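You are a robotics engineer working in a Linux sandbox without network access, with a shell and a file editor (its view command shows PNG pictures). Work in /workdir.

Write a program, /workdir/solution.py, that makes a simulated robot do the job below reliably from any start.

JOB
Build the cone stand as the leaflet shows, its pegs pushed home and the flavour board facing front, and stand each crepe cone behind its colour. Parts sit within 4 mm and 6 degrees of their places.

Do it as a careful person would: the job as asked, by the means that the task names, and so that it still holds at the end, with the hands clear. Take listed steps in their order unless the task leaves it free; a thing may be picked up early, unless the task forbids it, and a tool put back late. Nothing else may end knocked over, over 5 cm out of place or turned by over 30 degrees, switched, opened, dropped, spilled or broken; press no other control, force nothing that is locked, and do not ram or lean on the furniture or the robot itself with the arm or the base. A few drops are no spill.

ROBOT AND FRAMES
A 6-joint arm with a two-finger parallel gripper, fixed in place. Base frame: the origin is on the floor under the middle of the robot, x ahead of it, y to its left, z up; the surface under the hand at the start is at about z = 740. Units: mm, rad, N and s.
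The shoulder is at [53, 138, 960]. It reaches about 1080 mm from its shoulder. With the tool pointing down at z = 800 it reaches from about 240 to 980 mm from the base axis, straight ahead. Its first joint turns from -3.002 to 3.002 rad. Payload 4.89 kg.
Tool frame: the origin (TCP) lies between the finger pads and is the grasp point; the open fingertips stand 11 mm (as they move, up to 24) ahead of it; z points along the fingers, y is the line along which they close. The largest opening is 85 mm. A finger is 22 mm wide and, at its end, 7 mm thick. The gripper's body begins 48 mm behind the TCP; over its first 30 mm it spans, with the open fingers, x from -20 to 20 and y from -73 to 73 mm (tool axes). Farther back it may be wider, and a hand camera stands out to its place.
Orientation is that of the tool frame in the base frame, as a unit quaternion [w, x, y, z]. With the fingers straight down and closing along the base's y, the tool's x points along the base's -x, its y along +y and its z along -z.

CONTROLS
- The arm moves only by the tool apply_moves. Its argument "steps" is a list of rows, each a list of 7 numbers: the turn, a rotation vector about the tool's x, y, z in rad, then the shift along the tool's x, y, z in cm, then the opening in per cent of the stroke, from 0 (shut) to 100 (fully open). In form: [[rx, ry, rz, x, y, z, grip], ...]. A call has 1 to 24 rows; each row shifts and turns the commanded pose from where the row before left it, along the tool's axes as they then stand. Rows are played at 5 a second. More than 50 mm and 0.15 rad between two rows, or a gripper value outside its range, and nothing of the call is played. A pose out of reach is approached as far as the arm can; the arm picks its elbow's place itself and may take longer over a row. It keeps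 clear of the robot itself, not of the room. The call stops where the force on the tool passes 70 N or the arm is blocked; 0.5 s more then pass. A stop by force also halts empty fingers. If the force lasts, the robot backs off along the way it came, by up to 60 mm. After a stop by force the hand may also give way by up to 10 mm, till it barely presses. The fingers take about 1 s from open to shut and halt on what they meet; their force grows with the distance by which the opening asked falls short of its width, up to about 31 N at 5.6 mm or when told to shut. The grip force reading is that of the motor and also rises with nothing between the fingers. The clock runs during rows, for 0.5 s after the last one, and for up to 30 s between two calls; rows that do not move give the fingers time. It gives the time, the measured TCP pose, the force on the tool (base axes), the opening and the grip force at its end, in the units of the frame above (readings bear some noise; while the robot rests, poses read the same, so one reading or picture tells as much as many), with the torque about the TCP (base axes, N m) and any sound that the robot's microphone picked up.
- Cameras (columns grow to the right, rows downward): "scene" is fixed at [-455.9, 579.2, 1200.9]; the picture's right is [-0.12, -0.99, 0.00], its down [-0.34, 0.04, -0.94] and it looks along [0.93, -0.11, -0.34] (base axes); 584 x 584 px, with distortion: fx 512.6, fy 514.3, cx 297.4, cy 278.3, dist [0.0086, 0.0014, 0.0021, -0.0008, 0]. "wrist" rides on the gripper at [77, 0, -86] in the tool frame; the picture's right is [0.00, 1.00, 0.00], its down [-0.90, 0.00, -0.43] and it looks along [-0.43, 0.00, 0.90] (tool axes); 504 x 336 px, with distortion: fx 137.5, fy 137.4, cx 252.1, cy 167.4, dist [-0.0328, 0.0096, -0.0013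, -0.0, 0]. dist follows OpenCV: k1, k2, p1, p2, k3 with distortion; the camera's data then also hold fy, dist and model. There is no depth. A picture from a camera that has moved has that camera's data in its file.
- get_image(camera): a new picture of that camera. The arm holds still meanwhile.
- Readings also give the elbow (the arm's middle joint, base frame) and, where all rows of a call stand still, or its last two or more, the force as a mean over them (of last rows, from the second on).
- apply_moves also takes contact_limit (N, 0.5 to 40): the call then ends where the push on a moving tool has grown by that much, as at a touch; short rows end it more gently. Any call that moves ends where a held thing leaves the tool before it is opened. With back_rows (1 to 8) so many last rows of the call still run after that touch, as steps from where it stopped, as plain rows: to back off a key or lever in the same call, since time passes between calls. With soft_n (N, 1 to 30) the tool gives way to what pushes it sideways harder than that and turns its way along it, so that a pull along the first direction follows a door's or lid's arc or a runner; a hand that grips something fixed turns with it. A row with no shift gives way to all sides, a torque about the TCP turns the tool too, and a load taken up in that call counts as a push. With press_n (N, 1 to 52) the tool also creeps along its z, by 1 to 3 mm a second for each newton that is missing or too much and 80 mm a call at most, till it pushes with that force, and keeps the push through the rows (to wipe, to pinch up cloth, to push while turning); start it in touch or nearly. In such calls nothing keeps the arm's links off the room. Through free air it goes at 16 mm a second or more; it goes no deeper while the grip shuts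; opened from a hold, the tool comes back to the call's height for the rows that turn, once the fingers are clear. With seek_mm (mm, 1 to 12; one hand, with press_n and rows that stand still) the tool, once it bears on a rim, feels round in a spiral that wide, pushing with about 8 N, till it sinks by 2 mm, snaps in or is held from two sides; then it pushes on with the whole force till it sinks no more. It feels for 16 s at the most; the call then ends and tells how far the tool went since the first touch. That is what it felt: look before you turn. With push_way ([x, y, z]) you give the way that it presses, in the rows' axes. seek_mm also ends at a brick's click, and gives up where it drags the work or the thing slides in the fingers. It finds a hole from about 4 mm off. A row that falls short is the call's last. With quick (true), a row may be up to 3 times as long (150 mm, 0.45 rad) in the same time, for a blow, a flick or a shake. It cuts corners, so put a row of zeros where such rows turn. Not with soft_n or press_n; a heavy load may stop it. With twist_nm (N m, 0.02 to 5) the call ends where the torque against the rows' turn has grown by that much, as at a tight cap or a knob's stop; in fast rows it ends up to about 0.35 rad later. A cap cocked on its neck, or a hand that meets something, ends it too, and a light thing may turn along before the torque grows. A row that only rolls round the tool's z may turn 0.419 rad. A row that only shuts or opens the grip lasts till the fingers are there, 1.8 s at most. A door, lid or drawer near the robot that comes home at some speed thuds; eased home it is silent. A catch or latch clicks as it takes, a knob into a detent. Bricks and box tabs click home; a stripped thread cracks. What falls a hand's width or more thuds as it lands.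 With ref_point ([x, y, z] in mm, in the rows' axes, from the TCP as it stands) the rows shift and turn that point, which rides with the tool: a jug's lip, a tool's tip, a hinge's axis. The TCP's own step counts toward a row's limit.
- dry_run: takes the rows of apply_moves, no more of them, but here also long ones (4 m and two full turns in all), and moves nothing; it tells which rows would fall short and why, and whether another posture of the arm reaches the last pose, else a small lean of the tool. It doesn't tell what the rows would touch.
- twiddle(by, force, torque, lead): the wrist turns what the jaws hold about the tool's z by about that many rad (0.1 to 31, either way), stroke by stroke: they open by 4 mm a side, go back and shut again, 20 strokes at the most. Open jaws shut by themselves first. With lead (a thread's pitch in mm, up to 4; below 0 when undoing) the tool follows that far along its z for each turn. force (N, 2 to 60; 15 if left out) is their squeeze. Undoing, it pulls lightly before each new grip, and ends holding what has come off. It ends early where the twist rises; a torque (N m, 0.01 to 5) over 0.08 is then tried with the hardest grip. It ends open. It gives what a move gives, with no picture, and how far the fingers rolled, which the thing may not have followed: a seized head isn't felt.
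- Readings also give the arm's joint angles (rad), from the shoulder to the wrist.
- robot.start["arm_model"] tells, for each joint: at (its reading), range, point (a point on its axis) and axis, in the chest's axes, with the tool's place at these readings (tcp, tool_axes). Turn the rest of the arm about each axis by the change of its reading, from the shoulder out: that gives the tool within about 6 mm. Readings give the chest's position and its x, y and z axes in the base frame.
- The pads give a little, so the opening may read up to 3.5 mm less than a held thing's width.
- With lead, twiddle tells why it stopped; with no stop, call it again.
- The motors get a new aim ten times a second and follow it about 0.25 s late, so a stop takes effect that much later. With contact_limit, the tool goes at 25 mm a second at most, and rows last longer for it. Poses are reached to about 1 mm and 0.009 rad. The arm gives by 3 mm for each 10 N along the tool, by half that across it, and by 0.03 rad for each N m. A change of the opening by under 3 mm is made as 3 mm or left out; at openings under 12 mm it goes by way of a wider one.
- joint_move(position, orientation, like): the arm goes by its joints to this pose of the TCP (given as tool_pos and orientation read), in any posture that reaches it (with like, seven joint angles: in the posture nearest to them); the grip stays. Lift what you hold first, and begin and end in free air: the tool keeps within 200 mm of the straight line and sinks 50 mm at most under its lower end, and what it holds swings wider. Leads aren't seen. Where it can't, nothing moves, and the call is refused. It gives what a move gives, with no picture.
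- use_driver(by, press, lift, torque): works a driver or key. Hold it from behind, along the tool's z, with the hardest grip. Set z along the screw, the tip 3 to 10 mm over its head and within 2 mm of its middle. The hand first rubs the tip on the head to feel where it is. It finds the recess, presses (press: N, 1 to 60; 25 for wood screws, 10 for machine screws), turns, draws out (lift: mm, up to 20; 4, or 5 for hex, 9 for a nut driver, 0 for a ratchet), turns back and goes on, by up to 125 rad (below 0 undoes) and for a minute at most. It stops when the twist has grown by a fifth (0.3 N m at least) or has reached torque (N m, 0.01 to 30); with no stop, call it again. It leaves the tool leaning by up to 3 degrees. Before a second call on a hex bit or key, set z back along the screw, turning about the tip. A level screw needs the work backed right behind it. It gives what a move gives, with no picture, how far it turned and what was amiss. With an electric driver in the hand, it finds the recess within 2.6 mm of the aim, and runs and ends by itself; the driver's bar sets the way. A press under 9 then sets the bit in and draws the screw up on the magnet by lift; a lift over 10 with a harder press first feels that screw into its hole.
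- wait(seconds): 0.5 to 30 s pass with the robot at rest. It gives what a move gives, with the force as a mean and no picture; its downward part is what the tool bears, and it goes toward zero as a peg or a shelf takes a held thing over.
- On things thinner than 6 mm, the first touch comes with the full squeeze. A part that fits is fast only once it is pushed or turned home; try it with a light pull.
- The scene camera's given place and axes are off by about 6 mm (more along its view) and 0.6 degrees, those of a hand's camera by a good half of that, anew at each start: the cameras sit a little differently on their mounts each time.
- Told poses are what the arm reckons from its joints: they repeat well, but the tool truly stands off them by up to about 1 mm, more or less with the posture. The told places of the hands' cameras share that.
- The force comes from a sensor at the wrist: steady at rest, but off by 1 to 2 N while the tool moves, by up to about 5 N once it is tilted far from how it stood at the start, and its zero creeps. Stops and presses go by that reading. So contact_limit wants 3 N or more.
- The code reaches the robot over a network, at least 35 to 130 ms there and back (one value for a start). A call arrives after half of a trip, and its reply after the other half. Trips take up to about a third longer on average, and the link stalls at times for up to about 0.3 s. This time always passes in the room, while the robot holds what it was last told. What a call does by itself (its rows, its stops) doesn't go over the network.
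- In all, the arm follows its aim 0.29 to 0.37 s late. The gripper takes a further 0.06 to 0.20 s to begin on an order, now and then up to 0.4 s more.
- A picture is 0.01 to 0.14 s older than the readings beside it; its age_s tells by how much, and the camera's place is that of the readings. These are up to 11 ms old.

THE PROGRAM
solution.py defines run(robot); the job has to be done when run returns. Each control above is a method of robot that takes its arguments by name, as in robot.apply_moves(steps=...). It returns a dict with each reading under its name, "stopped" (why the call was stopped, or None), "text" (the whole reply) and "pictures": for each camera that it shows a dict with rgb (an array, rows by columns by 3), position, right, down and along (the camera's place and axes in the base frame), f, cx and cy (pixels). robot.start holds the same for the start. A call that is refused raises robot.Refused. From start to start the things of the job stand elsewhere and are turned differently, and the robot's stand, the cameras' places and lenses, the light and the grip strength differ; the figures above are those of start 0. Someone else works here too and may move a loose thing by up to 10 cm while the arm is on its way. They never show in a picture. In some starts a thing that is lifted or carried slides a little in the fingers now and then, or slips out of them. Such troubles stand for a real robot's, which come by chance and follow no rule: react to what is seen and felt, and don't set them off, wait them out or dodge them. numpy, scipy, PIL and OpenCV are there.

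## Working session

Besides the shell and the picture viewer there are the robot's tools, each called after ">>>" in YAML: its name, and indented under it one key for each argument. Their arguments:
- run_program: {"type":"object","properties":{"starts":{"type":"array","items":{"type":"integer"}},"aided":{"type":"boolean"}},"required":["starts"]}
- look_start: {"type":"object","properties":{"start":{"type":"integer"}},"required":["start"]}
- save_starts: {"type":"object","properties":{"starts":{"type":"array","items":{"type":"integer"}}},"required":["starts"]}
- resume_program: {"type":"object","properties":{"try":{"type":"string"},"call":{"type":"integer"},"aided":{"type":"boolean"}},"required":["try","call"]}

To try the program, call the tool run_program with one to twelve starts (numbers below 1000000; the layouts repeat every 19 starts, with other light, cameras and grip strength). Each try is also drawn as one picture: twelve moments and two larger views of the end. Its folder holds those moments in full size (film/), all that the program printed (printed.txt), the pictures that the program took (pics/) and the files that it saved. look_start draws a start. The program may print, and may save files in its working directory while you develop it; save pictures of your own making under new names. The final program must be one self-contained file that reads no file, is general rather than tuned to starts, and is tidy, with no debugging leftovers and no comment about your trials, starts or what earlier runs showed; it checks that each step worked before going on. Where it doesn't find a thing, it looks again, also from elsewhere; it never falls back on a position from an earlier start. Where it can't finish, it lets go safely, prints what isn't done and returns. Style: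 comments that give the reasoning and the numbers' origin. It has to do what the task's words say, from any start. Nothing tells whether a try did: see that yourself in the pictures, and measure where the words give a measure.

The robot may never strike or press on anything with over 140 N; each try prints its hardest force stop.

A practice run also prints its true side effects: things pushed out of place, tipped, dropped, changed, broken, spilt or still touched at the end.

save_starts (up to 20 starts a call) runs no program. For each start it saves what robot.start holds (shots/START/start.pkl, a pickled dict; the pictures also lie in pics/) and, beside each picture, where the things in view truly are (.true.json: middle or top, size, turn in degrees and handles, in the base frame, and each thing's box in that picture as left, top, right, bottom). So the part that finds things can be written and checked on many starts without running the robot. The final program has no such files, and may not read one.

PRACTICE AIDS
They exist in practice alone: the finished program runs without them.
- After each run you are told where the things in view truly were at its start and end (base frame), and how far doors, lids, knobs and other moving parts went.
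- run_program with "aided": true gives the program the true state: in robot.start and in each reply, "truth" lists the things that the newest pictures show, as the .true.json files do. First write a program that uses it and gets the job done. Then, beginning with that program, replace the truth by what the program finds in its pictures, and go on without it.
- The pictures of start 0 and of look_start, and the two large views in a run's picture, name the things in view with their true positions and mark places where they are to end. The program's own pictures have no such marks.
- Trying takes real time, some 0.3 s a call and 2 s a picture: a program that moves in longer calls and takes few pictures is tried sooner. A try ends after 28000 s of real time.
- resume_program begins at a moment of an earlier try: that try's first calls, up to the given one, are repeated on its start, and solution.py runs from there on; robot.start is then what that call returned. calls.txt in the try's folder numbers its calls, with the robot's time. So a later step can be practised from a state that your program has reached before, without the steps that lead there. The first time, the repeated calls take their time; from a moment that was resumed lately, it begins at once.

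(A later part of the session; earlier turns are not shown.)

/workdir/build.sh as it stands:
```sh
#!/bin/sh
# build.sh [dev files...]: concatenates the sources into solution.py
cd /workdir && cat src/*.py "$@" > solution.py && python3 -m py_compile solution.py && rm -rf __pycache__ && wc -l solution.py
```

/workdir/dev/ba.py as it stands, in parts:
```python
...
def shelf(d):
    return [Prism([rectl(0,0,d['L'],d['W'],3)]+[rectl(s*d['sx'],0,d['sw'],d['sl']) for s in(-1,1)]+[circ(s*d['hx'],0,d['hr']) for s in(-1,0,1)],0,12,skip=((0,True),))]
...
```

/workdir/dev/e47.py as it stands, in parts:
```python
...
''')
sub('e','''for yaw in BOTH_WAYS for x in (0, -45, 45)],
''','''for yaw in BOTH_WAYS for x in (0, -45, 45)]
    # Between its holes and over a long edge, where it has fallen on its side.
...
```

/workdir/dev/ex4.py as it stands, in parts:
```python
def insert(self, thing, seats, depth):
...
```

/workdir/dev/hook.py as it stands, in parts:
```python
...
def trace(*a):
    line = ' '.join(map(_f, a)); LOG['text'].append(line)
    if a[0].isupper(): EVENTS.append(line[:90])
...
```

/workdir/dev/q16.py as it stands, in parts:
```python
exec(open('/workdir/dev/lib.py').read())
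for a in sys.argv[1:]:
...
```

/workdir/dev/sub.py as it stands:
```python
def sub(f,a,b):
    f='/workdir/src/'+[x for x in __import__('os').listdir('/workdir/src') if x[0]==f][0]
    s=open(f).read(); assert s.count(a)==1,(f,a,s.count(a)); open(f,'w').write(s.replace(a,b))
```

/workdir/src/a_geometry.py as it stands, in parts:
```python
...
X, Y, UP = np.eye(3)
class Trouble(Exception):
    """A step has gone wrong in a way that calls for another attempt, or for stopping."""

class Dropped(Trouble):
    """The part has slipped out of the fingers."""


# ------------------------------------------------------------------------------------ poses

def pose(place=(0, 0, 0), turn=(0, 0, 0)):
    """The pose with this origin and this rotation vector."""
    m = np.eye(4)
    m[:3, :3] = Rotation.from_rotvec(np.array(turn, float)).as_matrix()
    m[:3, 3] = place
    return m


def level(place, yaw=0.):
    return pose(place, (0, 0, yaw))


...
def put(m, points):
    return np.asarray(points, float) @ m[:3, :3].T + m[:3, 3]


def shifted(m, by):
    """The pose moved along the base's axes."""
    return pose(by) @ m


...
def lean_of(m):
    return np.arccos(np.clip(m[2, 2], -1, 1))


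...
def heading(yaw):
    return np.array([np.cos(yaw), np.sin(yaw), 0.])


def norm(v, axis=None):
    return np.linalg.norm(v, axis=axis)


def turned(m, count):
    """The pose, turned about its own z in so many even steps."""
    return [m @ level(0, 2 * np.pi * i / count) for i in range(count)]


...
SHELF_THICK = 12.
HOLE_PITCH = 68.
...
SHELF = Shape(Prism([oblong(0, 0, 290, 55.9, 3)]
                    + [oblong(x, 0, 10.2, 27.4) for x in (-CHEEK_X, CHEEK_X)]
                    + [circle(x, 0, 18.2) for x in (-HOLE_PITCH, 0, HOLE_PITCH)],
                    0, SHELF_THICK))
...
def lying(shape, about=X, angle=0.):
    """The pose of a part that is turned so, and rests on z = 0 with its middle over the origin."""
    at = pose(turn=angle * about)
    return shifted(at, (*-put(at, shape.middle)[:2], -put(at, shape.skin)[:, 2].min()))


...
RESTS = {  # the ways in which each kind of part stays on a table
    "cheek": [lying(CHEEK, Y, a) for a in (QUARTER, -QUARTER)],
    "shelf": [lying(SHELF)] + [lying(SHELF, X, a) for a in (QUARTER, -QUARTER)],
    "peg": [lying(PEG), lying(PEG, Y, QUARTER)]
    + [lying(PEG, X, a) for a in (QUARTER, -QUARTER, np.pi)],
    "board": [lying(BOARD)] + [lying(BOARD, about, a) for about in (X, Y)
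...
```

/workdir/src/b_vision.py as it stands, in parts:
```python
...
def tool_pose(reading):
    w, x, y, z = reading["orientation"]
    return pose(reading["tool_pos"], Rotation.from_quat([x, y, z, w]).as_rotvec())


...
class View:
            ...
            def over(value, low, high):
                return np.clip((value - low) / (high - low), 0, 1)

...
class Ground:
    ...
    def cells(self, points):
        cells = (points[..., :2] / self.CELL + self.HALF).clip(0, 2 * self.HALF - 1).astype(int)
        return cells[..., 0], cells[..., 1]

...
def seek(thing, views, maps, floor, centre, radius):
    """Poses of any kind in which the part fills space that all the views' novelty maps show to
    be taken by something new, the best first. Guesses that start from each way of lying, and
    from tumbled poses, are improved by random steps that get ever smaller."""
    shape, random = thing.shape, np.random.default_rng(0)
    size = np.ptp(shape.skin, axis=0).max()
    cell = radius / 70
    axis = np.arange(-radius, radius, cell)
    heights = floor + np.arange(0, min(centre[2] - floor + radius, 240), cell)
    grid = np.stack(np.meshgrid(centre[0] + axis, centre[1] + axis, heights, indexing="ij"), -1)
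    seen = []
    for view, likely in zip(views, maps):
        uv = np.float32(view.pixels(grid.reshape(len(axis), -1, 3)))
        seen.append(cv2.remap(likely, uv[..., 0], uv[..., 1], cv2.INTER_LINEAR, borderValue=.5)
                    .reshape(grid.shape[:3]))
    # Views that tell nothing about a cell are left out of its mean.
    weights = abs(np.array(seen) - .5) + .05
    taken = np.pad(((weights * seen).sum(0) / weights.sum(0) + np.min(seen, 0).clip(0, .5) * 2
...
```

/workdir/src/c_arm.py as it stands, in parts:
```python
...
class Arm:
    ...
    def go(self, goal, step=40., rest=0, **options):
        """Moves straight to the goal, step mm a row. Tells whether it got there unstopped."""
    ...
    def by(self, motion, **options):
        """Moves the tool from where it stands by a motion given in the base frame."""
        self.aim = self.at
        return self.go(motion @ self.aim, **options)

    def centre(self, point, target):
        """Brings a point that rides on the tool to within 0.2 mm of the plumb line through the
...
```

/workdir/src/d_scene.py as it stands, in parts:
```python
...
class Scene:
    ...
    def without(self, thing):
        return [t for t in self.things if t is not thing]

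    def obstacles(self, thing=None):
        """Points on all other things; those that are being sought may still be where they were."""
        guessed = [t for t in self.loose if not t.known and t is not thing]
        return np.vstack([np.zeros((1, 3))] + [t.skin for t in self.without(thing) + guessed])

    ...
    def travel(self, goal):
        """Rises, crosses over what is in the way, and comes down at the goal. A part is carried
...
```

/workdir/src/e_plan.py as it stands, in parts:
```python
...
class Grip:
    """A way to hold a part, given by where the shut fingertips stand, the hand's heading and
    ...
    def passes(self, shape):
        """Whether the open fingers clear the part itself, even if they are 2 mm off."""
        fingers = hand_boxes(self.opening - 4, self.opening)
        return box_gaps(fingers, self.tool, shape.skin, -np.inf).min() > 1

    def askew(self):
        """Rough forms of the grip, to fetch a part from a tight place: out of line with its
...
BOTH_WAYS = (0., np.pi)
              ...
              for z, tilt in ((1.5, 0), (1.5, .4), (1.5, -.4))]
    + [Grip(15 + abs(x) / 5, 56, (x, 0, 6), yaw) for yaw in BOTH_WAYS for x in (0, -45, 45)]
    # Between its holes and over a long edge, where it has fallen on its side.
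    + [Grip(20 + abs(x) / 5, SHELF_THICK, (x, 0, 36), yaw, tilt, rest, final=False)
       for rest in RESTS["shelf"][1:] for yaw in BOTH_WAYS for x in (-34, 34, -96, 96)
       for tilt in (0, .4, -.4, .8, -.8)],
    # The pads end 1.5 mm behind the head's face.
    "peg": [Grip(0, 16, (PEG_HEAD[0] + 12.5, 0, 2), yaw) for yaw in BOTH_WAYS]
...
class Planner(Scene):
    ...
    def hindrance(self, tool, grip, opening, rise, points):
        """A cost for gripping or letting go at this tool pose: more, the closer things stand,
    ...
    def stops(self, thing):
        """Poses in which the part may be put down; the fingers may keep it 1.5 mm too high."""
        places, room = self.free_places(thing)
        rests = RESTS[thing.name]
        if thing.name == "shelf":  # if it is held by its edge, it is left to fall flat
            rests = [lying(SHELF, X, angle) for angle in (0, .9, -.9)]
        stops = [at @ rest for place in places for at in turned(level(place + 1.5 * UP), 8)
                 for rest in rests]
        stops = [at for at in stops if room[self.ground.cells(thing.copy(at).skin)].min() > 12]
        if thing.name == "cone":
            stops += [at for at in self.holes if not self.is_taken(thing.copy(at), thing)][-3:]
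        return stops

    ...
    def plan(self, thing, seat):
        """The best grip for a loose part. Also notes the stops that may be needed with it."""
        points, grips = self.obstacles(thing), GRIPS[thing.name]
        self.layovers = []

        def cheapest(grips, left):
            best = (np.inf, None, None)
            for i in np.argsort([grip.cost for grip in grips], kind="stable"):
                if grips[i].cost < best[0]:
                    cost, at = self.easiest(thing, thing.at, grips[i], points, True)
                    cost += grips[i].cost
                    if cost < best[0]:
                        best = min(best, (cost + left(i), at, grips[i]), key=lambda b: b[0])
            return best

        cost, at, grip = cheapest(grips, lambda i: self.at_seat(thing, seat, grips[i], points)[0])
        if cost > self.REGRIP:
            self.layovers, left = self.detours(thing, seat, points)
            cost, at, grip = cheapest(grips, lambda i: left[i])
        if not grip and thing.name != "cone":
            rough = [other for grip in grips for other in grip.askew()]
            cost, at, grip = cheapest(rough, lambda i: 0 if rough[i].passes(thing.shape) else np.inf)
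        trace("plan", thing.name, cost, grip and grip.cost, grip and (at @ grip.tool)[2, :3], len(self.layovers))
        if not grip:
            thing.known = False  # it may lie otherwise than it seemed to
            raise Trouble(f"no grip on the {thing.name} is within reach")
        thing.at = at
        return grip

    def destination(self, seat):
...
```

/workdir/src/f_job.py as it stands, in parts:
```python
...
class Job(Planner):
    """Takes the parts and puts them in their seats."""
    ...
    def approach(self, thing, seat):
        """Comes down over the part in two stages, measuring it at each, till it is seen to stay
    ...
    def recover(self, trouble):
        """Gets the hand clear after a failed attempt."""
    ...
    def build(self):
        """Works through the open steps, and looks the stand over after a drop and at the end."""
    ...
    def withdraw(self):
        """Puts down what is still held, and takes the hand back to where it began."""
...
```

```bash
cd /workdir && cat src/f_job.py
```

```text
# -------------------------------------------------------------------------------------- job

def slanted(end, rise):
    """Turns a long part about one of its ends so that the other one rises by so much."""
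    return pose(end, rise / 2 / (end @ end) * np.cross(UP, end)) @ pose(-end)


class Job(Planner):
    """Takes the parts and puts them in their seats."""
    ATTEMPTS = 12  # for one step; each regrip and each search after a drop counts as one

    # ---------------------------------------------------------------------------- taking

    def choose(self, name, seat):
        """The loose part for this seat: one that has fallen, else the nearest."""
        for thing in self.loose:
            if not thing.known:
                self.search(thing)
        parts = [t for t in self.loose if t.name == name]
        unread = [t for t in parts if not t.colour
                  and (name == "cone" or name == "board" and self.upright(t))]
        if unread:
            place = np.mean([t.place for t in unread], 0)
            views = self.look_around(place, 230 if name == "board" else 300, 130)
            for thing in unread:
                thing.known = self.spot(thing, views)
            if name == "board":
                self.read_board(unread[0], views)
            else:
                self.read_cones(unread, views)
            trace("colours", *[t.colour for t in unread])
            if not all(t.known and t.colour for t in unread):
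                for thing in unread:
                    thing.colour = None
                raise Trouble(f"the colours of the {name} could not be read")
        if name == "cone":
            board = next(t for t in self.built if t.name == "board")
            parts = [t for t in parts
                     if t.colour == board.colour[round(seat[0, 3] / HOLE_PITCH) + 1]]
        if not parts:
            self.survey()
            raise Trouble(f"a {name} is missing")
        return min(parts, key=lambda t: (self.upright(t),
                                         norm(t.place - (self.plinth.at @ seat)[:3, 3])))

    def approach(self, thing, seat):
        """Comes down over the part in two stages, measuring it at each, till it is seen to stay
        where it is. Returns the grip, and the way back from it that clears the part."""
        for _ in range(5):
            grip = self.plan(thing, seat)
            self.arm.opening = grip.opening
            skin = put(inv(grip.tool), thing.shape.skin)
            back = pose((skin[abs(skin[:, 0]) < 20, 2].min() - 8 - tip_reach(grip.opening)) * UP)
            # Right over the board the camera would see only its edge.
            aside = -40 * thing.at[:3, 1] * (thing.name == "board" and grip.width < 10)
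            for height, slack in ((70, 8), (0, 3)):
                before = thing.at @ grip.tool
                view = self.look_from(shifted(before @ back, height * UP + aside))
                if not self.spot(thing, [view]):
                    thing.known = False
                    raise Trouble(f"the {thing.name} is no longer where it was")
                if thing.name == "cone" and not thing.colour:
                    raise Trouble("the cones have been moved")
                if norm(put(thing.at @ grip.tool, X * 30) - put(before, X * 30)) > slack:
                    break
            else:
                return grip, back
        raise Trouble(f"the {thing.name} could not be measured")

    def close(self, grip):
        """Closes the fingers and returns their width. A cone is felt for in steps, each from
        open, as the jaws leave out small changes. 1.1 N holds it without sliding; the nearer
        the opening comes to the one that would crush it, the less force is made do with."""
        arm = self.arm
        if not grip.shut:
            return arm.grip(0)
        for more, enough in ((.7, 1.8), (.3, 1.1), (.1, .9), (-.1, .5)):
            arm.grip(grip.shut + more)
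            trace("closing", arm.opening, arm.width, arm.reading["gripper_force"])
            if arm.reading["gripper_force"] >= enough:
                return arm.width
            arm.grip(grip.opening)
        return arm.grip(grip.shut - .3)

    def take(self, thing, seat):
        arm = self.arm
        grip, back = self.approach(thing, seat)
        tool = thing.at @ grip.tool
        thing.known = False  # till it is held, as the fingers may upset it
        arm.move(tool @ back, step=20)
        if not arm.go(tool, step=5, contact_limit=6):
            if norm((arm.at - tool)[:3, 3]) > 3:
                raise Trouble(f"the fingers met something on their way to the {thing.name}")
            arm.by(pose(2 * UP))  # off the table: the fingertips advance as they shut
        width = self.close(grip)
        trace("gripped", width, arm.reading["gripper_force"], arm.force)
        if not grip.width - 2.5 < width < grip.widest:
            raise Trouble(f"the fingers missed the {thing.name}")
        self.loose.remove(thing)
        left_behind = thing.copy()
        self.held, self.grip, self.hold = thing, grip, inv(arm.at) @ thing.at
        self.square()
        thing.known, thing.sunk, arm.least_width = True, 0., grip.width - 2.6
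        arm.move(shifted(arm.aim, min(LIFTS[thing.name], 80) * UP), step=10)
        trace("lifted", arm.width, arm.force)
        # A cone is held too lightly for the fingers to feel whether it has come along.
        view = self.look()
        if not self.see_held(view) and agreement([left_behind], [view], self.things) > SURE:
            raise Dropped(f"the {thing.name} has stayed behind")

    def release(self, known):
        """Books the held part as loose, at the pose in which it left the fingers."""
        thing, self.held, self.arm.least_width = self.held, None, -np.inf
        thing.at, thing.known = self.arm.at @ self.hold, known
        self.loose.append(thing)
        return thing

    def let_go(self, known=True):
        self.release(known)
        self.arm.grip(self.grip.widest + 3.5)
        self.arm.move(self.arm.aim @ pose((self.grip.pads[2, 3] - 57) * UP), step=8)

    def set_down(self, at):
        """Puts the held part down for the time being. It is looked at anew before it is used."""
        # A cone that goes back into the tray starts with its tip over its hole.
        above = shifted(at, (90 if self.held.name == "cone" and lean_of(at) < .1 else 25) * UP)
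        self.see_held(self.look_from(above @ inv(self.hold)))
        self.bring(above, step=10)
        if self.bring(shifted(at, 8 * UP), step=5, contact_limit=3):
            self.poke(shifted(at, -12 * UP * (self.held.name != "cone")), 3)
        self.arm.by(pose(self.arm.force.clip(0, 3) * UP / 3))
        self.let_go(known=False)

    # --------------------------------------------------------------------------- placing

    def tool_for(self, seat, offset=(0, 0, 0)):
        """The tool pose that puts the held part at the seat, plus an offset in the stand's axes."""
        return self.plinth.at @ pose(offset) @ seat @ inv(self.hold)

    def miss(self, seat):
        """How far the held part stands from its seat, in the stand's axes."""
        return (inv(self.plinth.at) @ self.arm.at @ self.hold - seat)[:3, 3]

    def hover(self, seat, offset):
        """Brings the held part near its seat, and measures both till neither changes."""
        for extra in (40, 0, 0, 0, 0):
            goal = self.tool_for(seat, offset + extra * UP)
            if goal[2, 2] > -.5:
                raise Trouble(f"the {self.held.name} has swung in the fingers")
            view = self.look_from(goal)
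            self.see_held(view)
            if not self.see_stand([view]):
                self.see_stand(self.look_around(self.plinth.place, 440))
            elif not extra and norm((self.tool_for(seat, offset) - goal)[:3, 3]) < 1.5:
                return
        raise Trouble(f"the {self.held.name} could not be lined up")

    def bring(self, at, **options):
        """Moves the held part to this pose."""
        return self.arm.by(at @ inv(self.arm.at @ self.hold), **options)

    def poke(self, at, limit=4):
        """Moves the held part slowly to this pose, and tells whether it met nothing."""
        return self.bring(at, step=1.5, contact_limit=limit)

    def expect(self, seat, slack=4):
        """Checks that the held part has come to rest at its seat."""
        trace("after", self.miss(seat), self.arm.force, self.arm.torque)
        if norm(self.miss(seat)) > slack:
            self.arm.by(pose(35 * UP), step=4)
            raise Trouble(f"the {self.held.name} did not go home")

    def near_end(self, end):
        """Of the held part's two ends, the one toward the camera."""
        return max(end, -end, key=lambda e: put(self.hold, e)[0])

    def dip(self, start, end, by):
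        """Centres the held part's lower end at its start pose, and lowers it from there."""
        arm = self.arm
        arm.move(shifted(start @ inv(self.hold), 6 * UP), step=10)
        arm.centre(put(self.hold, end), put(start, end))
        trace("centred", put(inv(start) @ arm.at @ self.hold, end) - end, turn_of(inv(start) @ arm.at @ self.hold))
        return self.poke(shifted(arm.at @ self.hold, by))

    def find_groove(self, seat, lean, end, across, line_up):
        """Dips one corner of a plate into its groove, 4.5 mm short of the groove's end. The
        groove is 1.2 mm wider than the plate, so tries 0.8 mm apart can't step over it.
        Returns the pose in which the plate's foot is level with the rim."""
        for i, side in enumerate((0, .8, -.8, 1.6, -1.6, 2.4, -2.4)):
            if i in (0, 1, 3, 5):
                line_up()
            rim = self.plinth.at @ seat @ pose(side * across + GROOVE_DEPTH * UP, lean)
            start = rim @ pose(5 * UP - 4.5 * end / norm(end)) @ slanted(end, 15)
            if self.dip(start, end, -(9.5 if norm(lean) else 12) * rim[:3, 2]):
                return rim
            self.arm.by(pose(12 * UP), step=4)
        raise Trouble(f"the {self.held.name} did not find its groove")

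    def set_cheek(self, seat):
        """One corner first, then to that end of the groove, then level and down."""
        rim = self.find_groove(seat, 0 * X, 70 * Y, X,
                               lambda: self.hover(seat, (GROOVE_DEPTH + 14) * UP))
        self.bring(rim @ pose(.8 * Y - 7 * UP) @ slanted(70 * Y, 13), step=2)
        trace("wall", self.miss(seat), self.arm.force, self.arm.torque)
        self.poke(rim @ pose(1.2 * Y - 8 * UP), 6)
        self.poke(rim @ pose(-(GROOVE_DEPTH + 6) * UP), 8)
        self.expect(seat)

    def set_shelf(self, seat):
        """Onto one tenon after the other: the cheeks have play in their grooves, so the first
        one leans along when the second slot is brought over its tenon."""
        end = self.near_end(CHEEK_X * X)
        firsts, seconds = [0, .7, -.7, 1.4, -1.4], [0, .7, -.7, 1.4, -1.4]
        while firsts and seconds:
            self.hover(seat, (TENON_HEIGHT + 14) * UP + 55 * np.sign(seat[1, 3]) * Y)
            top = self.plinth.at @ seat @ pose(TENON_HEIGHT * UP)
            second = top @ pose(seconds[0] * X)
            hold = self.hold
            if not (self.dip(top @ pose((firsts[0], 0, 3)) @ slanted(end, 9), end, -9 * UP)
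                    and self.has_kept(hold)):
                firsts.pop(0)
            elif not (self.poke(second @ pose(-6 * UP) @ slanted(end, 9))
                      and self.poke(second @ pose(-7 * UP)) and self.has_kept(hold)):
                seconds.pop(0)
            else:
                self.poke(top @ pose(-(TENON_HEIGHT + 5) * UP), 8)
                return self.expect(seat)
            self.arm.by(pose(14 * UP), step=4)
        raise Trouble("the shelf did not find its tenons")

    def has_kept(self, hold):
        """A shelf whose end lands on a tenon turns in the pads before the force stops the move:
        by about 0.04 rad, where one that only rubs on the tenon turns by 0.01 at most."""
        self.see_held(self.look())
        return norm(turn_of(inv(hold) @ self.hold)) < .02

    def set_peg(self, seat):
        """Feels for the shelf with the peg, and slides it along the shelf till it binds. Its
        shank is 21 mm long, so it starts 25 mm out."""
        arm, out = self.arm, seat[:3, 0]
        self.hover(seat, 27 * out + 14 * UP)
        if self.poke(self.plinth.at @ pose(25 * out - 8 * UP) @ seat, 3):
            arm.by(pose(self.plinth.at[:3, :3] @ (8 * out)), step=4)
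            raise Trouble("the peg did not meet the shelf")
        height = self.miss(seat)[2]
        trace("height", height)
        self.hold = self.hold @ pose(-height * UP)
        pads = self.grip.pads[:3, 3]
        arm.centre(pads, put(self.tool_for(seat, 25 * out + .5 * UP), pads))
        # The stand begins to slide at about 6 N.
        self.poke(self.plinth.at @ pose(-1 * out + .5 * UP) @ seat, 4)
        trace("pushed", self.miss(seat))
        if self.miss(seat) @ out > 19:
            arm.by(pose(self.plinth.at[:3, :3] @ (12 * out)), step=3)
            raise Trouble("the peg did not enter its hole")

    def set_board(self, seat):
        """Leaning, the board goes 4.5 mm into its groove, where it stands by itself."""
        def line_up():
            # Seen edge-on, the board's height in the fingers is unsure by 5 mm. So it is felt,
            # on the strip of the plinth in front of the groove.
            self.hover(seat, (GROOVE_DEPTH + 14) * UP - 20 * Y)
            strip = self.plinth.at @ seat @ pose(GROOVE_DEPTH * UP - 5.5 * Y, LEAN)
            self.bring(shifted(strip, 12 * UP), step=6)
            if self.poke(shifted(strip, -12 * UP)):
                raise Trouble("the board did not meet the plinth")
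            error = self.miss(seat)[2] - GROOVE_DEPTH - 4 * LEAN[0]
            trace("felt", error)
            self.hold = self.hold @ pose(-error * UP)
            self.arm.by(pose(11 * UP), step=4)

        end = self.near_end(90 * X)
        rim = self.find_groove(seat @ pose(-.45 * Y), LEAN, end, Y, line_up)
        self.bring(rim @ pose(end / 150 - 4.5 * UP) @ slanted(end, 13), step=2)
        trace("wall", self.miss(seat), self.arm.force, self.arm.torque)
        self.poke(rim @ pose(end / 110 - 4.5 * UP), 6)
        trace("in", self.miss(seat), self.arm.force, self.arm.torque)

    def set_cone(self, seat):
        """The tip has 16 mm to spare all round, and the cone centres itself as it sinks."""
        self.hover(seat, (CONE_SINKS + 12) * UP)
        self.arm.move(self.tool_for(seat, 25 * UP), step=8, contact_limit=3)
        self.see_held(self.look())
        self.poke(self.plinth.at @ pose(-1 * UP) @ seat, 3)
        self.expect(seat, 7)

    # ------------------------------------------------------------- pressing and checking

    def flat_hand(self, seat):
        """A function that gives the pose of the hand at a seat, with its fingertips at a point
        of the seat's frame and closing along its x, the way round that suits the last joint."""
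        def tool(tips, width=0, yaw=QUARTER):
            return self.plinth.at @ seat @ Grip(0, width, tips, yaw).tool

        if abs(self.arm.posture(tool(0 * X))[1]) < 2.6:
            return tool
        return lambda tips, width=0: tool(tips, width, -QUARTER)

    def press_peg(self, peg, seat):
        """The stand is too light to take the push, so the fingers pinch the peg's head against
        the tenon. They pass over the shank, and follow the middle of what is between them.
        The peg is home when their opening is that of head and tenon together."""
        arm, tool, home = self.arm, self.flat_hand(seat), PEG_HEAD[1] - PEG_HEAD[0] + 9
        proud = max((inv(self.plinth.at @ seat) @ peg.at)[0, 3], 0)

        def pinch(proud):
            return tool((PEG_HEAD[1] + (proud - home) / 2, 0, 9.5), home)

        arm.opening = home + proud + 14
        self.see_stand([self.look_from(shifted(pinch(proud), 25 * UP))])
        arm.move(shifted(pinch(proud), 15 * UP), step=10)
        arm.move(pinch(proud), step=3, contact_limit=6)
        for left in np.linspace(proud, 0, int(proud / 3.5) + 2):
            arm.opening = home + left
            arm.move(pinch(left), rest=2)
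        width = arm.grip(0)
        trace("pinched", proud, width, arm.reading["gripper_force"], arm.force)
        arm.grip(width + 10)
        arm.move(shifted(arm.aim, 30 * UP), step=10)
        return abs(width - home) < 2.5

    def press_board(self, board, seat):
        """With shut fingers, pushes the board upright so that it sinks, and presses on both of
        its ends to feel their height. An end that rides on the rim is pushed off it."""
        arm, tool, top = self.arm, self.flat_hand(seat), BOARD_HEIGHT

        def nudge(start, end):
            self.travel(tool((*start, top + 30)))
            arm.move(tool((*start, top + 3)), step=5, contact_limit=4)
            arm.go(tool((*end, top + 3)), step=2, contact_limit=4)
            arm.move(tool((*np.add(start, end) / 2, top + 30)), step=8)

        def height(x):
            arm.move(tool((x, -9, top + 30)), step=15)
            if arm.go(tool((x, -9, top + 8)), step=5, contact_limit=4):
                arm.go(tool((x, -9, top - 4)), step=2, contact_limit=6)
            felt = (arm.at - tool((x, -9, top)))[2, 3]
            arm.move(tool((x, -9, top + 30)), step=10)
            return felt

        arm.opening = 0.
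        self.see_stand([self.look_from(tool((0, -36, top + 60)))])
        # A finger is 22 mm wide, and the two are 14 mm thick together.
        nudge((0, -36), (0, -16.5))
        for _ in range(2):
            left, right = height(-60), height(60)
            trace("board top", left, right)
            if abs(left - right) < 5:
                break
            side = np.sign(right - left)
            trace("BOARD HIGH", left, right)
            nudge((side * 110, -9), (side * 96.5, -9))
        return max(abs(left), abs(right)) < 2.5

    def sits(self, thing, seat, views=None):
        """Whether the part is seen in its seat."""
        if not views:
            views = [self.look_from(shifted(self.arm.aim, 15 * UP))]
            self.see_stand(views)
        trial, others = thing.copy(self.plinth.at @ seat), self.without(thing)
        unmoved = agreement([trial], views, others)
        score = fit([trial], views, others, (3, 3, 3, .03, .03, .03), frame=level(trial.middle))
        shift, turn = trial.offset(self.plinth.at @ seat)
        trace("sits", unmoved, score, shift, turn)
        shift[2] /= thing.shape.rough  # seen from above, a cone's height is unsure
        return unmoved > max(SEEN, score - .1) or score > SEEN and norm(shift) < 4.5 and turn < .09

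    def nearly_seated(self, thing, seat):
        """Whether a loose part lies so near its seat that at most a push is lacking."""
        shift, turn = thing.offset(self.plinth.at @ seat)
        middle, slack, slant = {"peg": ((8.5, 0, 0), (11, 2.5, 3), .15),
                                "board": ((0, -4, 7), (6, 8, 10), .3)}.get(thing.name, (0, 3, .08))
        return turn < slant and all(abs(shift @ (self.plinth.at @ seat)[:3, :3] - middle) < slack)

    def unbuild(self, thing):
        trace("UNBUILD", thing.name)
        self.built.remove(thing)
        self.loose.append(thing)
        thing.known = False

    def review(self):
        """Looks the stand over, and takes back steps whose parts have been upset. Only those of
        the kind that came last can be: the others are held by what came after them."""
        exposed = [t for t in self.built
                   if t.name == self.built[-1].name and t.name in ("cheek", "shelf", "cone")]
        if exposed:
            views = self.look_around(self.plinth.place, 400)
            self.see_stand(views)
            for thing in exposed:
                if not self.sits(thing, STEPS[thing.step][1], views):
                    self.unbuild(thing)

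    # ----------------------------------------------------------------------------- steps

    def open_steps(self):
        return sorted(set(range(len(STEPS))) - {thing.step for thing in self.built})

    def attempt(self, step):
        """Brings a part to this step's seat, or to a stop on its way there."""
        name, seat = STEPS[step]
        thing = self.held or self.choose(name, seat)
        if self.held or not self.nearly_seated(thing, seat):
            if not self.held:
                self.take(thing, seat)
            seat, stop = self.destination(seat)
            if seat is None:
                return self.set_down(stop)
            getattr(self, "set_" + name)(seat)
            self.let_go()
        self.loose.remove(thing)
        self.built.append(thing)
        thing.step, done = step, False
        try:
            done = getattr(self, "press_" + name, self.sits)(thing, seat)
        finally:
            if done:
                thing.at = self.plinth.at @ seat
            else:
                self.unbuild(thing)

    def recover(self, trouble):
        """Gets the hand clear after a failed attempt."""
        arm = self.arm
        if isinstance(trouble, Dropped) and self.held:
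            if self.held.name != "cone" or not self.see_held(self.look()):
                thing = self.release(known=False)
                thing.at = shifted(thing.at, (self.table - thing.skin[:, 2].min()) * UP)
        if not self.held and self.gaps(arm.at, arm.width, arm.width, self.obstacles()).min() < 60:
            arm.grip(min(arm.width + 8, 85))
            arm.go(arm.pulled_in(shifted(arm.aim @ pose(-30 * UP), 60 * UP)), step=15)

    def build(self):
        """Works through the open steps, and looks the stand over after a drop and at the end."""
        self.survey()
        attempts, reviews, trouble = [0] * len(STEPS), 0, None
        while self.open_steps():
            step = self.open_steps()[0]
            attempts[step] += 1
            if attempts[step] > self.ATTEMPTS:
                raise Trouble(f"the {STEPS[step][0]} could not be put in its place")
            try:
                if trouble:
                    last, trouble = trouble, None
                    self.recover(last)
                    if isinstance(last, Dropped):
                        self.review()
                        step = self.open_steps()[0]
                self.attempt(step)
                if not self.open_steps() and reviews < 2:
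                    reviews += 1
                    self.review()
            except Trouble as error:
                trace("DROPPED" if isinstance(error, Dropped) else "TROUBLE", STEPS[step][0], error, self.arm.at[:3, 3])
                trouble = error

    def withdraw(self):
        """Puts down what is still held, and takes the hand back to where it began."""
        try:
            self.recover(None)
            if self.held:
                holes = [at for at in self.holes if self.held.name == "cone"
                         and not self.is_taken(self.held.copy(at))]
                self.set_down(self.easiest(self.held, holes[0], self.grip, self.obstacles(),
                                           tool=inv(self.hold))[1] if holes else self.as_it_hangs())
            self.travel(tool_pose(self.arm.robot.start))
        except Trouble as trouble:
            self.recover(trouble)


def run(robot):
    job = Job(robot)
    try:
        job.build()
    except Trouble as trouble:
        print(f"Stopped, as {trouble}.")
    job.withdraw()
    lacking = [STEPS[step][0] for step in job.open_steps()]
    print(f"Not in place: {', '.join(lacking)}." if lacking else "The stand is built and filled.")
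```

```bash
cd /workdir && mkdir -p old/044 && cp src/*.py old/044/ && cat dev/ex11.py dev/hook.py && cat > dev/e48.py <<'EOF'
import sys; sys.path.insert(0,'/workdir/dev')
from sub import sub
sub('b','''    heights = floor + np.arange(0, min(centre[2] - floor + radius, 240), cell)
''','''    heights = np.arange(max(centre[2] - radius, floor), min(centre[2] + radius, floor + 240), cell)
''')
sub('a','''class Dropped(Trouble):
    """The part has slipped out of the fingers."""
''','''class Dropped(Trouble):
    """The part has slipped out of the fingers."""


class NoGrip(Trouble):
    """The part lies so that the hand can't take it."""
''')
sub('e','''for yaw in BOTH_WAYS for x in (0, -45, 45)]
    # Between its holes and over a long edge, where it has fallen on its side.
    + [Grip(20 + abs(x) / 5, SHELF_THICK, (x, 0, 36), yaw, tilt, rest, final=False)
       for rest in RESTS["shelf"][1:] for yaw in BOTH_WAYS for x in (-34, 34, -96, 96)
       for tilt in (0, .4, -.4, .8, -.8)],
''','''for yaw in BOTH_WAYS for x in (0, -45, 45)],
''')
sub('e','''        rests = RESTS[thing.name]
        if thing.name == "shelf":  # if it is held by its edge, it is left to fall flat
            rests = [lying(SHELF, X, angle) for angle in (0, .9, -.9)]
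        stops = [at @ rest for place in places for at in turned(level(place + 1.5 * UP), 8)
                 for rest in rests]
''','''        stops = [at @ rest for place in places for at in turned(level(place + 1.5 * UP), 8)
                 for rest in RESTS[thing.name]]
''')
sub('e','''        if not grip and thing.name != "cone":
            rough = [other for grip in grips for other in grip.askew()]
            cost, at, grip = cheapest(rough, lambda i: 0 if rough[i].passes(thing.shape) else np.inf)
''','''        if not grip and thing.name not in ("cone", "shelf"):
            rough = [other for grip in grips for other in grip.askew() if other.passes(thing.shape)]
            cost, at, grip = cheapest(rough, lambda i: 0)
''')
sub('e','''            raise Trouble(f"no grip on the {thing.name} is within reach")
        thing.at = at
        return grip
''','''            raise NoGrip(f"no grip on the {thing.name} is within reach")
        thing.at = at
        return grip

    def plan_shove(self, shelf):
        """The hand's pose and its stroke, or None, to free a shelf with shut fingers. One that
        lies too near to something is dragged by a hole; one on its edge is pushed over."""
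        points, room = self.obstacles(shelf), self.ground.room(self.without(shelf))
        if lean_of(shelf.at) < .8:
            strokes = [(put(shelf.at, (x, 0, 4)), 60 * heading(yaw), abs(x) / 4)
                       for x in (0, -HOLE_PITCH, HOLE_PITCH) for yaw in np.arange(12) * np.pi / 6]
        else:
            strokes = [(shelf.middle + 16 * UP - 26 * way, 56 * way, 0)
                       for way in (shelf.at[:3, 2] * (side, side, 0) for side in (1, -1))]
        best = (np.inf, None)
        for (tips, stroke, cost), yaw in itertools.product(strokes, np.arange(8) * np.pi / 4):
            grip = Grip(0, 0, tips, yaw)
            for share in (.3, 1):
                cost -= min(room[self.ground.cells(shelf.skin + share * stroke)].min(), 40)
                cost += self.hindrance(shifted(grip.tool, (share > .5) * stroke), grip, 0, 50, points)
            best = min(best, (cost, (grip.tool, stroke)), key=lambda b: b[0])
        trace("shove", best[0], best[1] and best[1][1])
        return best[1]
''')
sub('f','''    def take(self, thing, seat):
        arm = self.arm
        grip, back = self.approach(thing, seat)
''','''    def shove(self, tool, stroke):
        arm = self.arm
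        arm.opening = 0.
        self.travel(shifted(tool, 50 * UP))
        # A shelf slides at under 1 N, so more than 4 N means that it has met something.
        if arm.go(tool, step=5, contact_limit=4):
            arm.go(shifted(tool, stroke), step=5, contact_limit=4)
        arm.by(pose(50 * UP - 3 * stroke / norm(stroke)), step=10)

    def take(self, thing, seat):
        arm = self.arm
        try:
            grip, back = self.approach(thing, seat)
        except NoGrip:
            shove = thing.name == "shelf" and self.plan_shove(thing)
            if shove:
                self.shove(*shove)
            raise
''')
sub('f','''            self.travel(tool_pose(self.arm.robot.start))
        except Trouble as trouble:
            self.recover(trouble)


def run(robot):
    job = Job(robot)
    try:
        job.build()
    except Trouble as trouble:
        print(f"Stopped, as {trouble}.")
    job.withdraw()
''','''            self.travel(tool_pose(self.arm.robot.start))
        except Trouble as trouble:
            self.recover(trouble)


def run(robot):
    job = Job(robot)
    for stage in (job.build, job.withdraw):
        try:
            stage()
        except Exception as error:  # whatever ends the job, the hand still has to get clear
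            trace("STOPPED", __import__("traceback").format_exc())
            print(f"Stopped early: {error}.")
''')
EOF
python3 dev/e48.py && cat dev/q16.py && cat dev/lib.py
```

```text
# ---- experiment: parts are let fall on purpose, to try the recovery
ODDS = {'peg': .8, 'shelf': .6}; UNTIL = 8
_play, _take, _hover, _open = Arm.play, Job.take, Job.hover, Job.open_steps
EX = dict(rng=None, left=None, done=set())
def take(self, thing, seat):
    if EX['rng'] is None: EX['rng'] = np.random.default_rng(int(abs(self.arm.robot.start['pictures']['scene']['position'][0]) * 1000) + SEED)
    step = self.open_steps()[0]; EX['left'] = None
    if step not in EX['done']:
        EX['done'].add(step)
        if EX['rng'].random() < ODDS.get(thing.name, 0): EX['left'] = int(EX['rng'].integers(2, 34))
    _take(self, thing, seat)
def play(self, rows, **options):
    job = JOB[0]
    if job.held and EX['left'] is not None and 'contact_limit' not in options:
        if len(rows) <= EX['left']: EX['left'] -= len(rows)
        else:
            k, EX['left'] = EX['left'], None
            if k > 20: _play(self, rows[:k - 3]); rows, k = rows[k - 3:], 3
            g = self.opening / .85; wide = (self.width + 10) / .85
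            steps = [[*map(float, r), g if i < k else wide] for i, r in enumerate(rows[:k + 2])] + [[0] * 6 + [wide]] * 2
            self.robot.apply_moves(steps=steps)
            self.reading = self.robot.apply_moves(steps=[[0] * 6 + [g]]); self.aim = self.at
            raise Dropped('let fall')
    return _play(self, rows, **options)
def hover(self, seat, offset):
    _hover(self, seat, offset); EX['left'] = None
Arm.play, Job.take, Job.hover = play, take, hover
Job.open_steps = lambda self: [s for s in _open(self) if s < UNTIL]
SEED = 0


# ---- development hooks (not part of the final program)
import pickle, time, traceback, base64
np.set_printoptions(suppress=True, precision=2, linewidth=200)
LOG = {'views': [], 'fits': [], 'points': [], 'text': []}
STATE = None; CALLS = [0]; JOB = []; EVENTS = []
def _f(x):
    if isinstance(x, (float, np.floating)): return '%.2f' % x if abs(x) > .1 else '%.3f' % x
    if isinstance(x, np.ndarray): return '[' + ' '.join(('%.1f' if abs(x).max() > .5 else '%.3f') % v for v in x.ravel()) + ']'
    if isinstance(x, list): return '(' + ' '.join(map(_f, x)) + ')'
    return str(x)
def trace(*a):
    line = ' '.join(map(_f, a)); LOG['text'].append(line)
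    if a[0].isupper(): EVENTS.append(line[:90])
class Proxy:
    def __init__(s, r): s.r = r; s.Refused = r.Refused; s.start = STATE['start'] if STATE else r.start
    def __getattr__(s, n):
        def f(**k):
            CALLS[0] += 1; r = getattr(s.r, n)(**k)
            for l in r['text'].split('\n'):
                if any(w in l for w in ('sound', 'click', 'thud')): trace('heard', l[:100])
            if r.get('stopped') and 'contact_limit' not in k: trace('stopped', r['stopped'][:100])
            return r
        return f
_look, _fit, _run = Arm.look, fit, run
_SH = {'plinth': PLINTH, 'cheek': CHEEK, 'shelf': SHELF, 'peg': PEG, 'board': BOARD, 'cone': CONE, 'rack': RACK, 'holder': HOLDER, 'tray': TRAY, 'leaflet': LEAFLET}
def _snap(ts): return [(t.name, t.at.copy(), t.sunk) for t in ts if t is not None]
def _plain(r): return {k: x for k, x in r.items() if k not in ('truth', 'pictures')}
def _enc(x):
    if isinstance(x, Thing): return ('T', {k: v for k, v in x.__dict__.items() if k != 'shape'}, [k for k, v in _SH.items() if v is x.shape][0])
    if isinstance(x, list): return [_enc(y) for y in x]
    return None if isinstance(x, Grip) else x
def _dec(x):
    if isinstance(x, tuple) and x and isinstance(x[0], str) and x[0] == 'T':
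        t = Thing(x[1]['name'], _SH[x[2] if len(x) > 2 else x[1]['name']], None); t.__dict__.update(x[1]); return t
    if isinstance(x, list): return [_dec(y) for y in x]
    return x
def ground_of(p):
    g = Ground.__new__(Ground); g.height = p['bare'][0]; g.bare = np.unpackbits(p['bare'][1]).reshape(600, 600); axis = (np.arange(600) - 299.5) * 5
    g.grid = np.stack(np.meshgrid(axis, axis, [g.height], indexing='ij'), -1)[:, :, 0]; return g
def checkpoint(job, tag):
    a = job.arm
    LOG['points'].append(dict(tag=tag, call=CALLS[0], view=len(LOG['views']), start=_plain(a.robot.start), mount=dict(a.mount.__dict__), aim=a.aim, opening=a.opening, reading=_plain(a.reading),
                              job={k: _enc(v) for k, v in job.__dict__.items() if k not in ('arm', '_again', 'ground', 'layovers')}, bare=job.ground and (job.ground.height, np.packbits(job.ground.bare))))
    trace('== point', len(LOG['points']) - 1, tag, 'call', CALLS[0], 't', a.reading['time_s'])
_survey, _do, _init, _search = Job.survey, Job.attempt, Job.__init__, Job.search
def __init__(self, robot):
    _init(self, robot); JOB.append(self)
    if STATE:
        a = self.arm; a.mount.__dict__.update(STATE['mount']); a.aim, a.opening, a.reading = STATE['aim'], STATE['opening'], STATE['reading']
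        self.__dict__.update({k: _dec(v) for k, v in STATE['job'].items()}); CALLS[0] = STATE['call']; self.ground = ground_of(STATE)
def survey(self, *a):
    if not STATE or hasattr(self, '_again'): _survey(self, *a)
    self._again = 1
def do(self, step):
    checkpoint(self, STEPS[step][0]); return _do(self, step)
def search(self, thing):
    trace('searching', thing.name, thing.middle); _search(self, thing)
    T = [t for t in LOG['views'][-1][2] or [] if thing.name in t['name'] and (thing.name != 'cone' or 'crepe' in t['name'])]
    if T: t = min(T, key=lambda t: norm(thing.middle - t['centre'])); trace('found', thing.middle, thing.at[2, :3], 'truth', t['centre'], t['tilt'])
Job.__init__, Job.survey, Job.attempt, Job.search = __init__, survey, do, search
def look(self):
    r = self.robot.get_image(camera='wrist')
    v = View(r['pictures']['wrist'], self.reading, self.mount); v.index = len(LOG['views'])
    LOG['views'].append((r['pictures']['wrist'], _plain(self.reading), r.get('truth')))
    LOG['mount'] = self.mount
    trace('#%d' % v.index)
    return v
Arm.look = look
def fit(group, views, others=(), leeway=ON_TABLE, reaches=COARSE, frame=None):
    a = _snap(group); q = _fit(group, views, others, leeway, reaches, frame)
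    LOG['fits'].append(dict(views=[v.index for v in views], start=a, end=_snap(group), others=_snap(others), leeway=leeway, reaches=reaches, frame=frame, q=q))
    return q
def run(robot):
    t0 = time.process_time()
    try: _run(Proxy(robot))
    except Exception: trace('crash', traceback.format_exc()); print(traceback.format_exc()[-300:])
    finally:
        if JOB and JOB[0].plinth: checkpoint(JOB[0], 'end')
        if 'mount' in LOG: LOG['mount'] = dict(LOG['mount'].__dict__)
        pickle.dump(LOG, open('log.pkl', 'wb'))
        open('trace.txt', 'w').write(''.join(l + (' ' if l[0] == '#' else '\n') for l in LOG['text']))
        print('built', len(JOB[0].built), 'cpu %.0f' % (time.process_time() - t0), verdict() if LOG['views'] else '', '|'.join(EVENTS)[:500])
Arm.torque = property(lambda s: np.array(s.reading['torque']))
_poke = Job.poke
def poke(self, at, limit=4):
    arm = self.arm; torque, z = arm.torque, arm.at[2, 3]; free = _poke(self, at, limit)
    trace("poke", free, arm.at[2, 3] - z, arm.force, arm.torque - torque); return free
Job.poke = poke
def verdict():
    T = max([v[2] or [] for v in LOG['views'][-4:]], key=len)
    for v in LOG['views'][-4:]: T = T + [t for t in v[2] or [] if all(norm(np.subtract(t['centre'], u['centre'])) > 5 or t['name'] != u['name'] for u in T)]
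    P = [t for t in T if 'plinth' in t['name']]
    if not P: return 'no truth'
    P = level(np.subtract(P[0]['centre'], 13 * UP), np.radians(P[0]['yaw'])); out = []
    for name, seat in STEPS:
        C = [t for t in T if (name if name != 'cone' else 'crepe') in t['name']]
        mid = put(P @ seat, _SH[name].middle)
        if C:
            t = min(C, key=lambda t: norm(mid - t['centre'])); out.append((name, norm(mid - t['centre']), t['tilt'], t['name'].split()[0][0]))
    return 'seen %d worst %s tilt %d %s' % (len(out), ' '.join('%s %.1f' % (n, max([o[1] for o in out if o[0] == n], default=-1)) for n in COUNTS), max(o[2] for o in out), ''.join(o[3] for o in out if o[0] == 'cone'))
exec(open('/workdir/dev/lib.py').read())
for a in sys.argv[1:]:
    r,k=a.split(':'); job,L,vi=job_at(r,int(k))
    job.arm.walls=job.ground.walls()
    th=[t for t in job.loose if not t.known][0]; step=job.open_steps()[0]
    v=L.d['views'][vi-1][2]; print([ (t['centre'],t['tilt'],t['yaw']) for t in v if th.name in t['name'] and norm(th.middle-t['centre'])<80])
    print(th.name,th.middle,th.at[2,:3],put(inv(job.plinth.at),th.middle)); t0=time.time(); th.known=True
    try: g=job.plan(th,STEPS[step][1]); print(g.width,g.widest,g.final, job.gaps(th.at@g.tool,g.width,g.opening,job.obstacles(th)))
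    except Trouble as e: print(e)
    print(time.time()-t0)
import pickle, time, glob, sys
def trace(*a): print(*a)
for f in sorted(glob.glob('/workdir/src/*.py')): exec(compile(open(f).read(),f,'exec'))
np.set_printoptions(suppress=True,precision=2,linewidth=200)
def truth_of(L):
    tr={}
    for l in L:
        for t in l[2]['truth']: tr[t['name'],tuple(t['centre'])]=t
    return list(tr.values())
def draw(view,things,f=3,others=None,gamma=1):
    im=cv2.resize((255*(view.rgb[...,::-1]/255)**gamma).astype(np.uint8),None,fx=f,fy=f,interpolation=cv2.INTER_CUBIC)
    for t in things:
        m=match(view,t,others or things,1.5)
        if m:
            for p in view.pixels(put(t.at,m[0])): cv2.circle(im,tuple(np.round((p*f+(f-1)/2)*8).astype(int)),7,(255,0,255),-1,8,3)
    return im
SH={'plinth':PLINTH,'cheek':CHEEK,'shelf':SHELF,'peg':PEG,'board':BOARD,'cone':CONE,'rack':RACK,'holder':HOLDER,'tray':TRAY,'leaflet':LEAFLET}
class Log:
    def __init__(s,run):
        s.d=pickle.load(open(glob.glob(f'/workdir/runs/{run}*/log.pkl')[0],'rb')); s.m=Mount(); s.m.__dict__.update(s.d['mount']); s.fits=s.d['fits']
    def view(s,i):
        p,r,_=s.d['views'][i]; v=View(p,r,s.m); v.index=i; return v
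    def things(s,snap): return [Thing(n,SH[n],a,k) for n,a,k in snap]
    def of(s,i): return [f for f in s.fits if f['views']==[i]]
    def show(s,i,f=2,gamma=.7,last=2):
        v=s.view(i); fs=s.of(i)
        if not fs: return draw(v,[],f,gamma=gamma)
        th=[]
        if any(x['frame'] is not None for x in fs) or fs[0]['end'][0][0]=='plinth':
            for x in fs: th+=s.things(x['end'])
        else: th=s.things(max(fs,key=lambda x:x['q'])['end'])
        im=draw(v,th,f,th+s.things(fs[-1]['others']),gamma); cv2.putText(im,str(i),(5,25),0,1,(0,255,255),2); return im
def sheet(ims,cols=2,name='a'):
    ims=list(ims)
    while len(ims)%cols: ims.append(ims[0]*0)
    cv2.imwrite(f'/workdir/v/{name}.png',np.vstack([np.hstack(ims[i:i+cols]) for i in range(0,len(ims),cols)]))
def crop(v,c,F=7,w=70,h=45,gamma=.6,marks=()):
    im=cv2.resize((255*(v.rgb[...,::-1]/255)**gamma).astype(np.uint8),None,fx=F,fy=F,interpolation=cv2.INTER_CUBIC)
    for P,col in marks:
        for p in v.pixels(P): cv2.circle(im,tuple(np.round(p*F+(F-1)/2).astype(int)),1,col,-1)
    u=v.pixels(np.array([c]))[0].astype(int); x=np.clip(u[0]-w,0,504-2*w); y=np.clip(u[1]-h,0,336-2*h)
    return im[y*F:(y+2*h)*F,x*F:(x+2*w)*F]
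def dots(v,t,others=()):
    m=match(v,t,others,1.5); return [(put(t.at,m[0]),(255,0,255))] if m else []
class Fake:
    Refused=KeyError
    def __init__(s,start): s.start=start
def replay(run,start=None):
    """A Job whose survey has been run on a log's first pictures."""
    L=Log(run); n=run.split('start')[1]
    job=Job(Fake(pickle.load(open(f'/workdir/shots/{int(n)%19}/start.pkl','rb'))))
    it=iter(range(999))
    def look_from(goal):
        p,r,_=L.d['views'][next(it)]; job.arm.reading=r; job.arm.aim=job.arm.at; return View(p,r,job.arm.mount)
    job.look_from=look_from
    job.survey(); return job,L
def _dec(x):
    if isinstance(x, tuple) and x and isinstance(x[0], str) and x[0] == 'T':
        t = Thing(x[1]['name'], SH[x[2]], None); t.__dict__.update(x[1]); return t
    if isinstance(x, list): return [_dec(y) for y in x]
    return x
def job_at(run,k):
    L=Log(run); p=L.d['points'][k]; job=Job(Fake(p['start'])); a=job.arm
    a.mount=L.m; a.aim,a.opening,a.reading=p['aim'],p['opening'],p['reading']
    job.__dict__.update({k:_dec(v) for k,v in p['job'].items()})
    g=Ground.__new__(Ground); g.height=p['bare'][0]; g.bare=np.unpackbits(p['bare'][1]).reshape(600,600); axis=(np.arange(600)-299.5)*5
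    g.grid=np.stack(np.meshgrid(axis,axis,[g.height],indexing='ij'),-1)[:,:,0]; job.ground=g
    return job,L,p['view']
```

```bash
cd /workdir && sed -e "s/ODDS = .*/ODDS = {'peg': .8, 'shelf': .6}; UNTIL = 4/" dev/ex11.py > dev/ex12.py && ./build.sh dev/hook.py dev/ex12.py
```

```text
2438 solution.py
```

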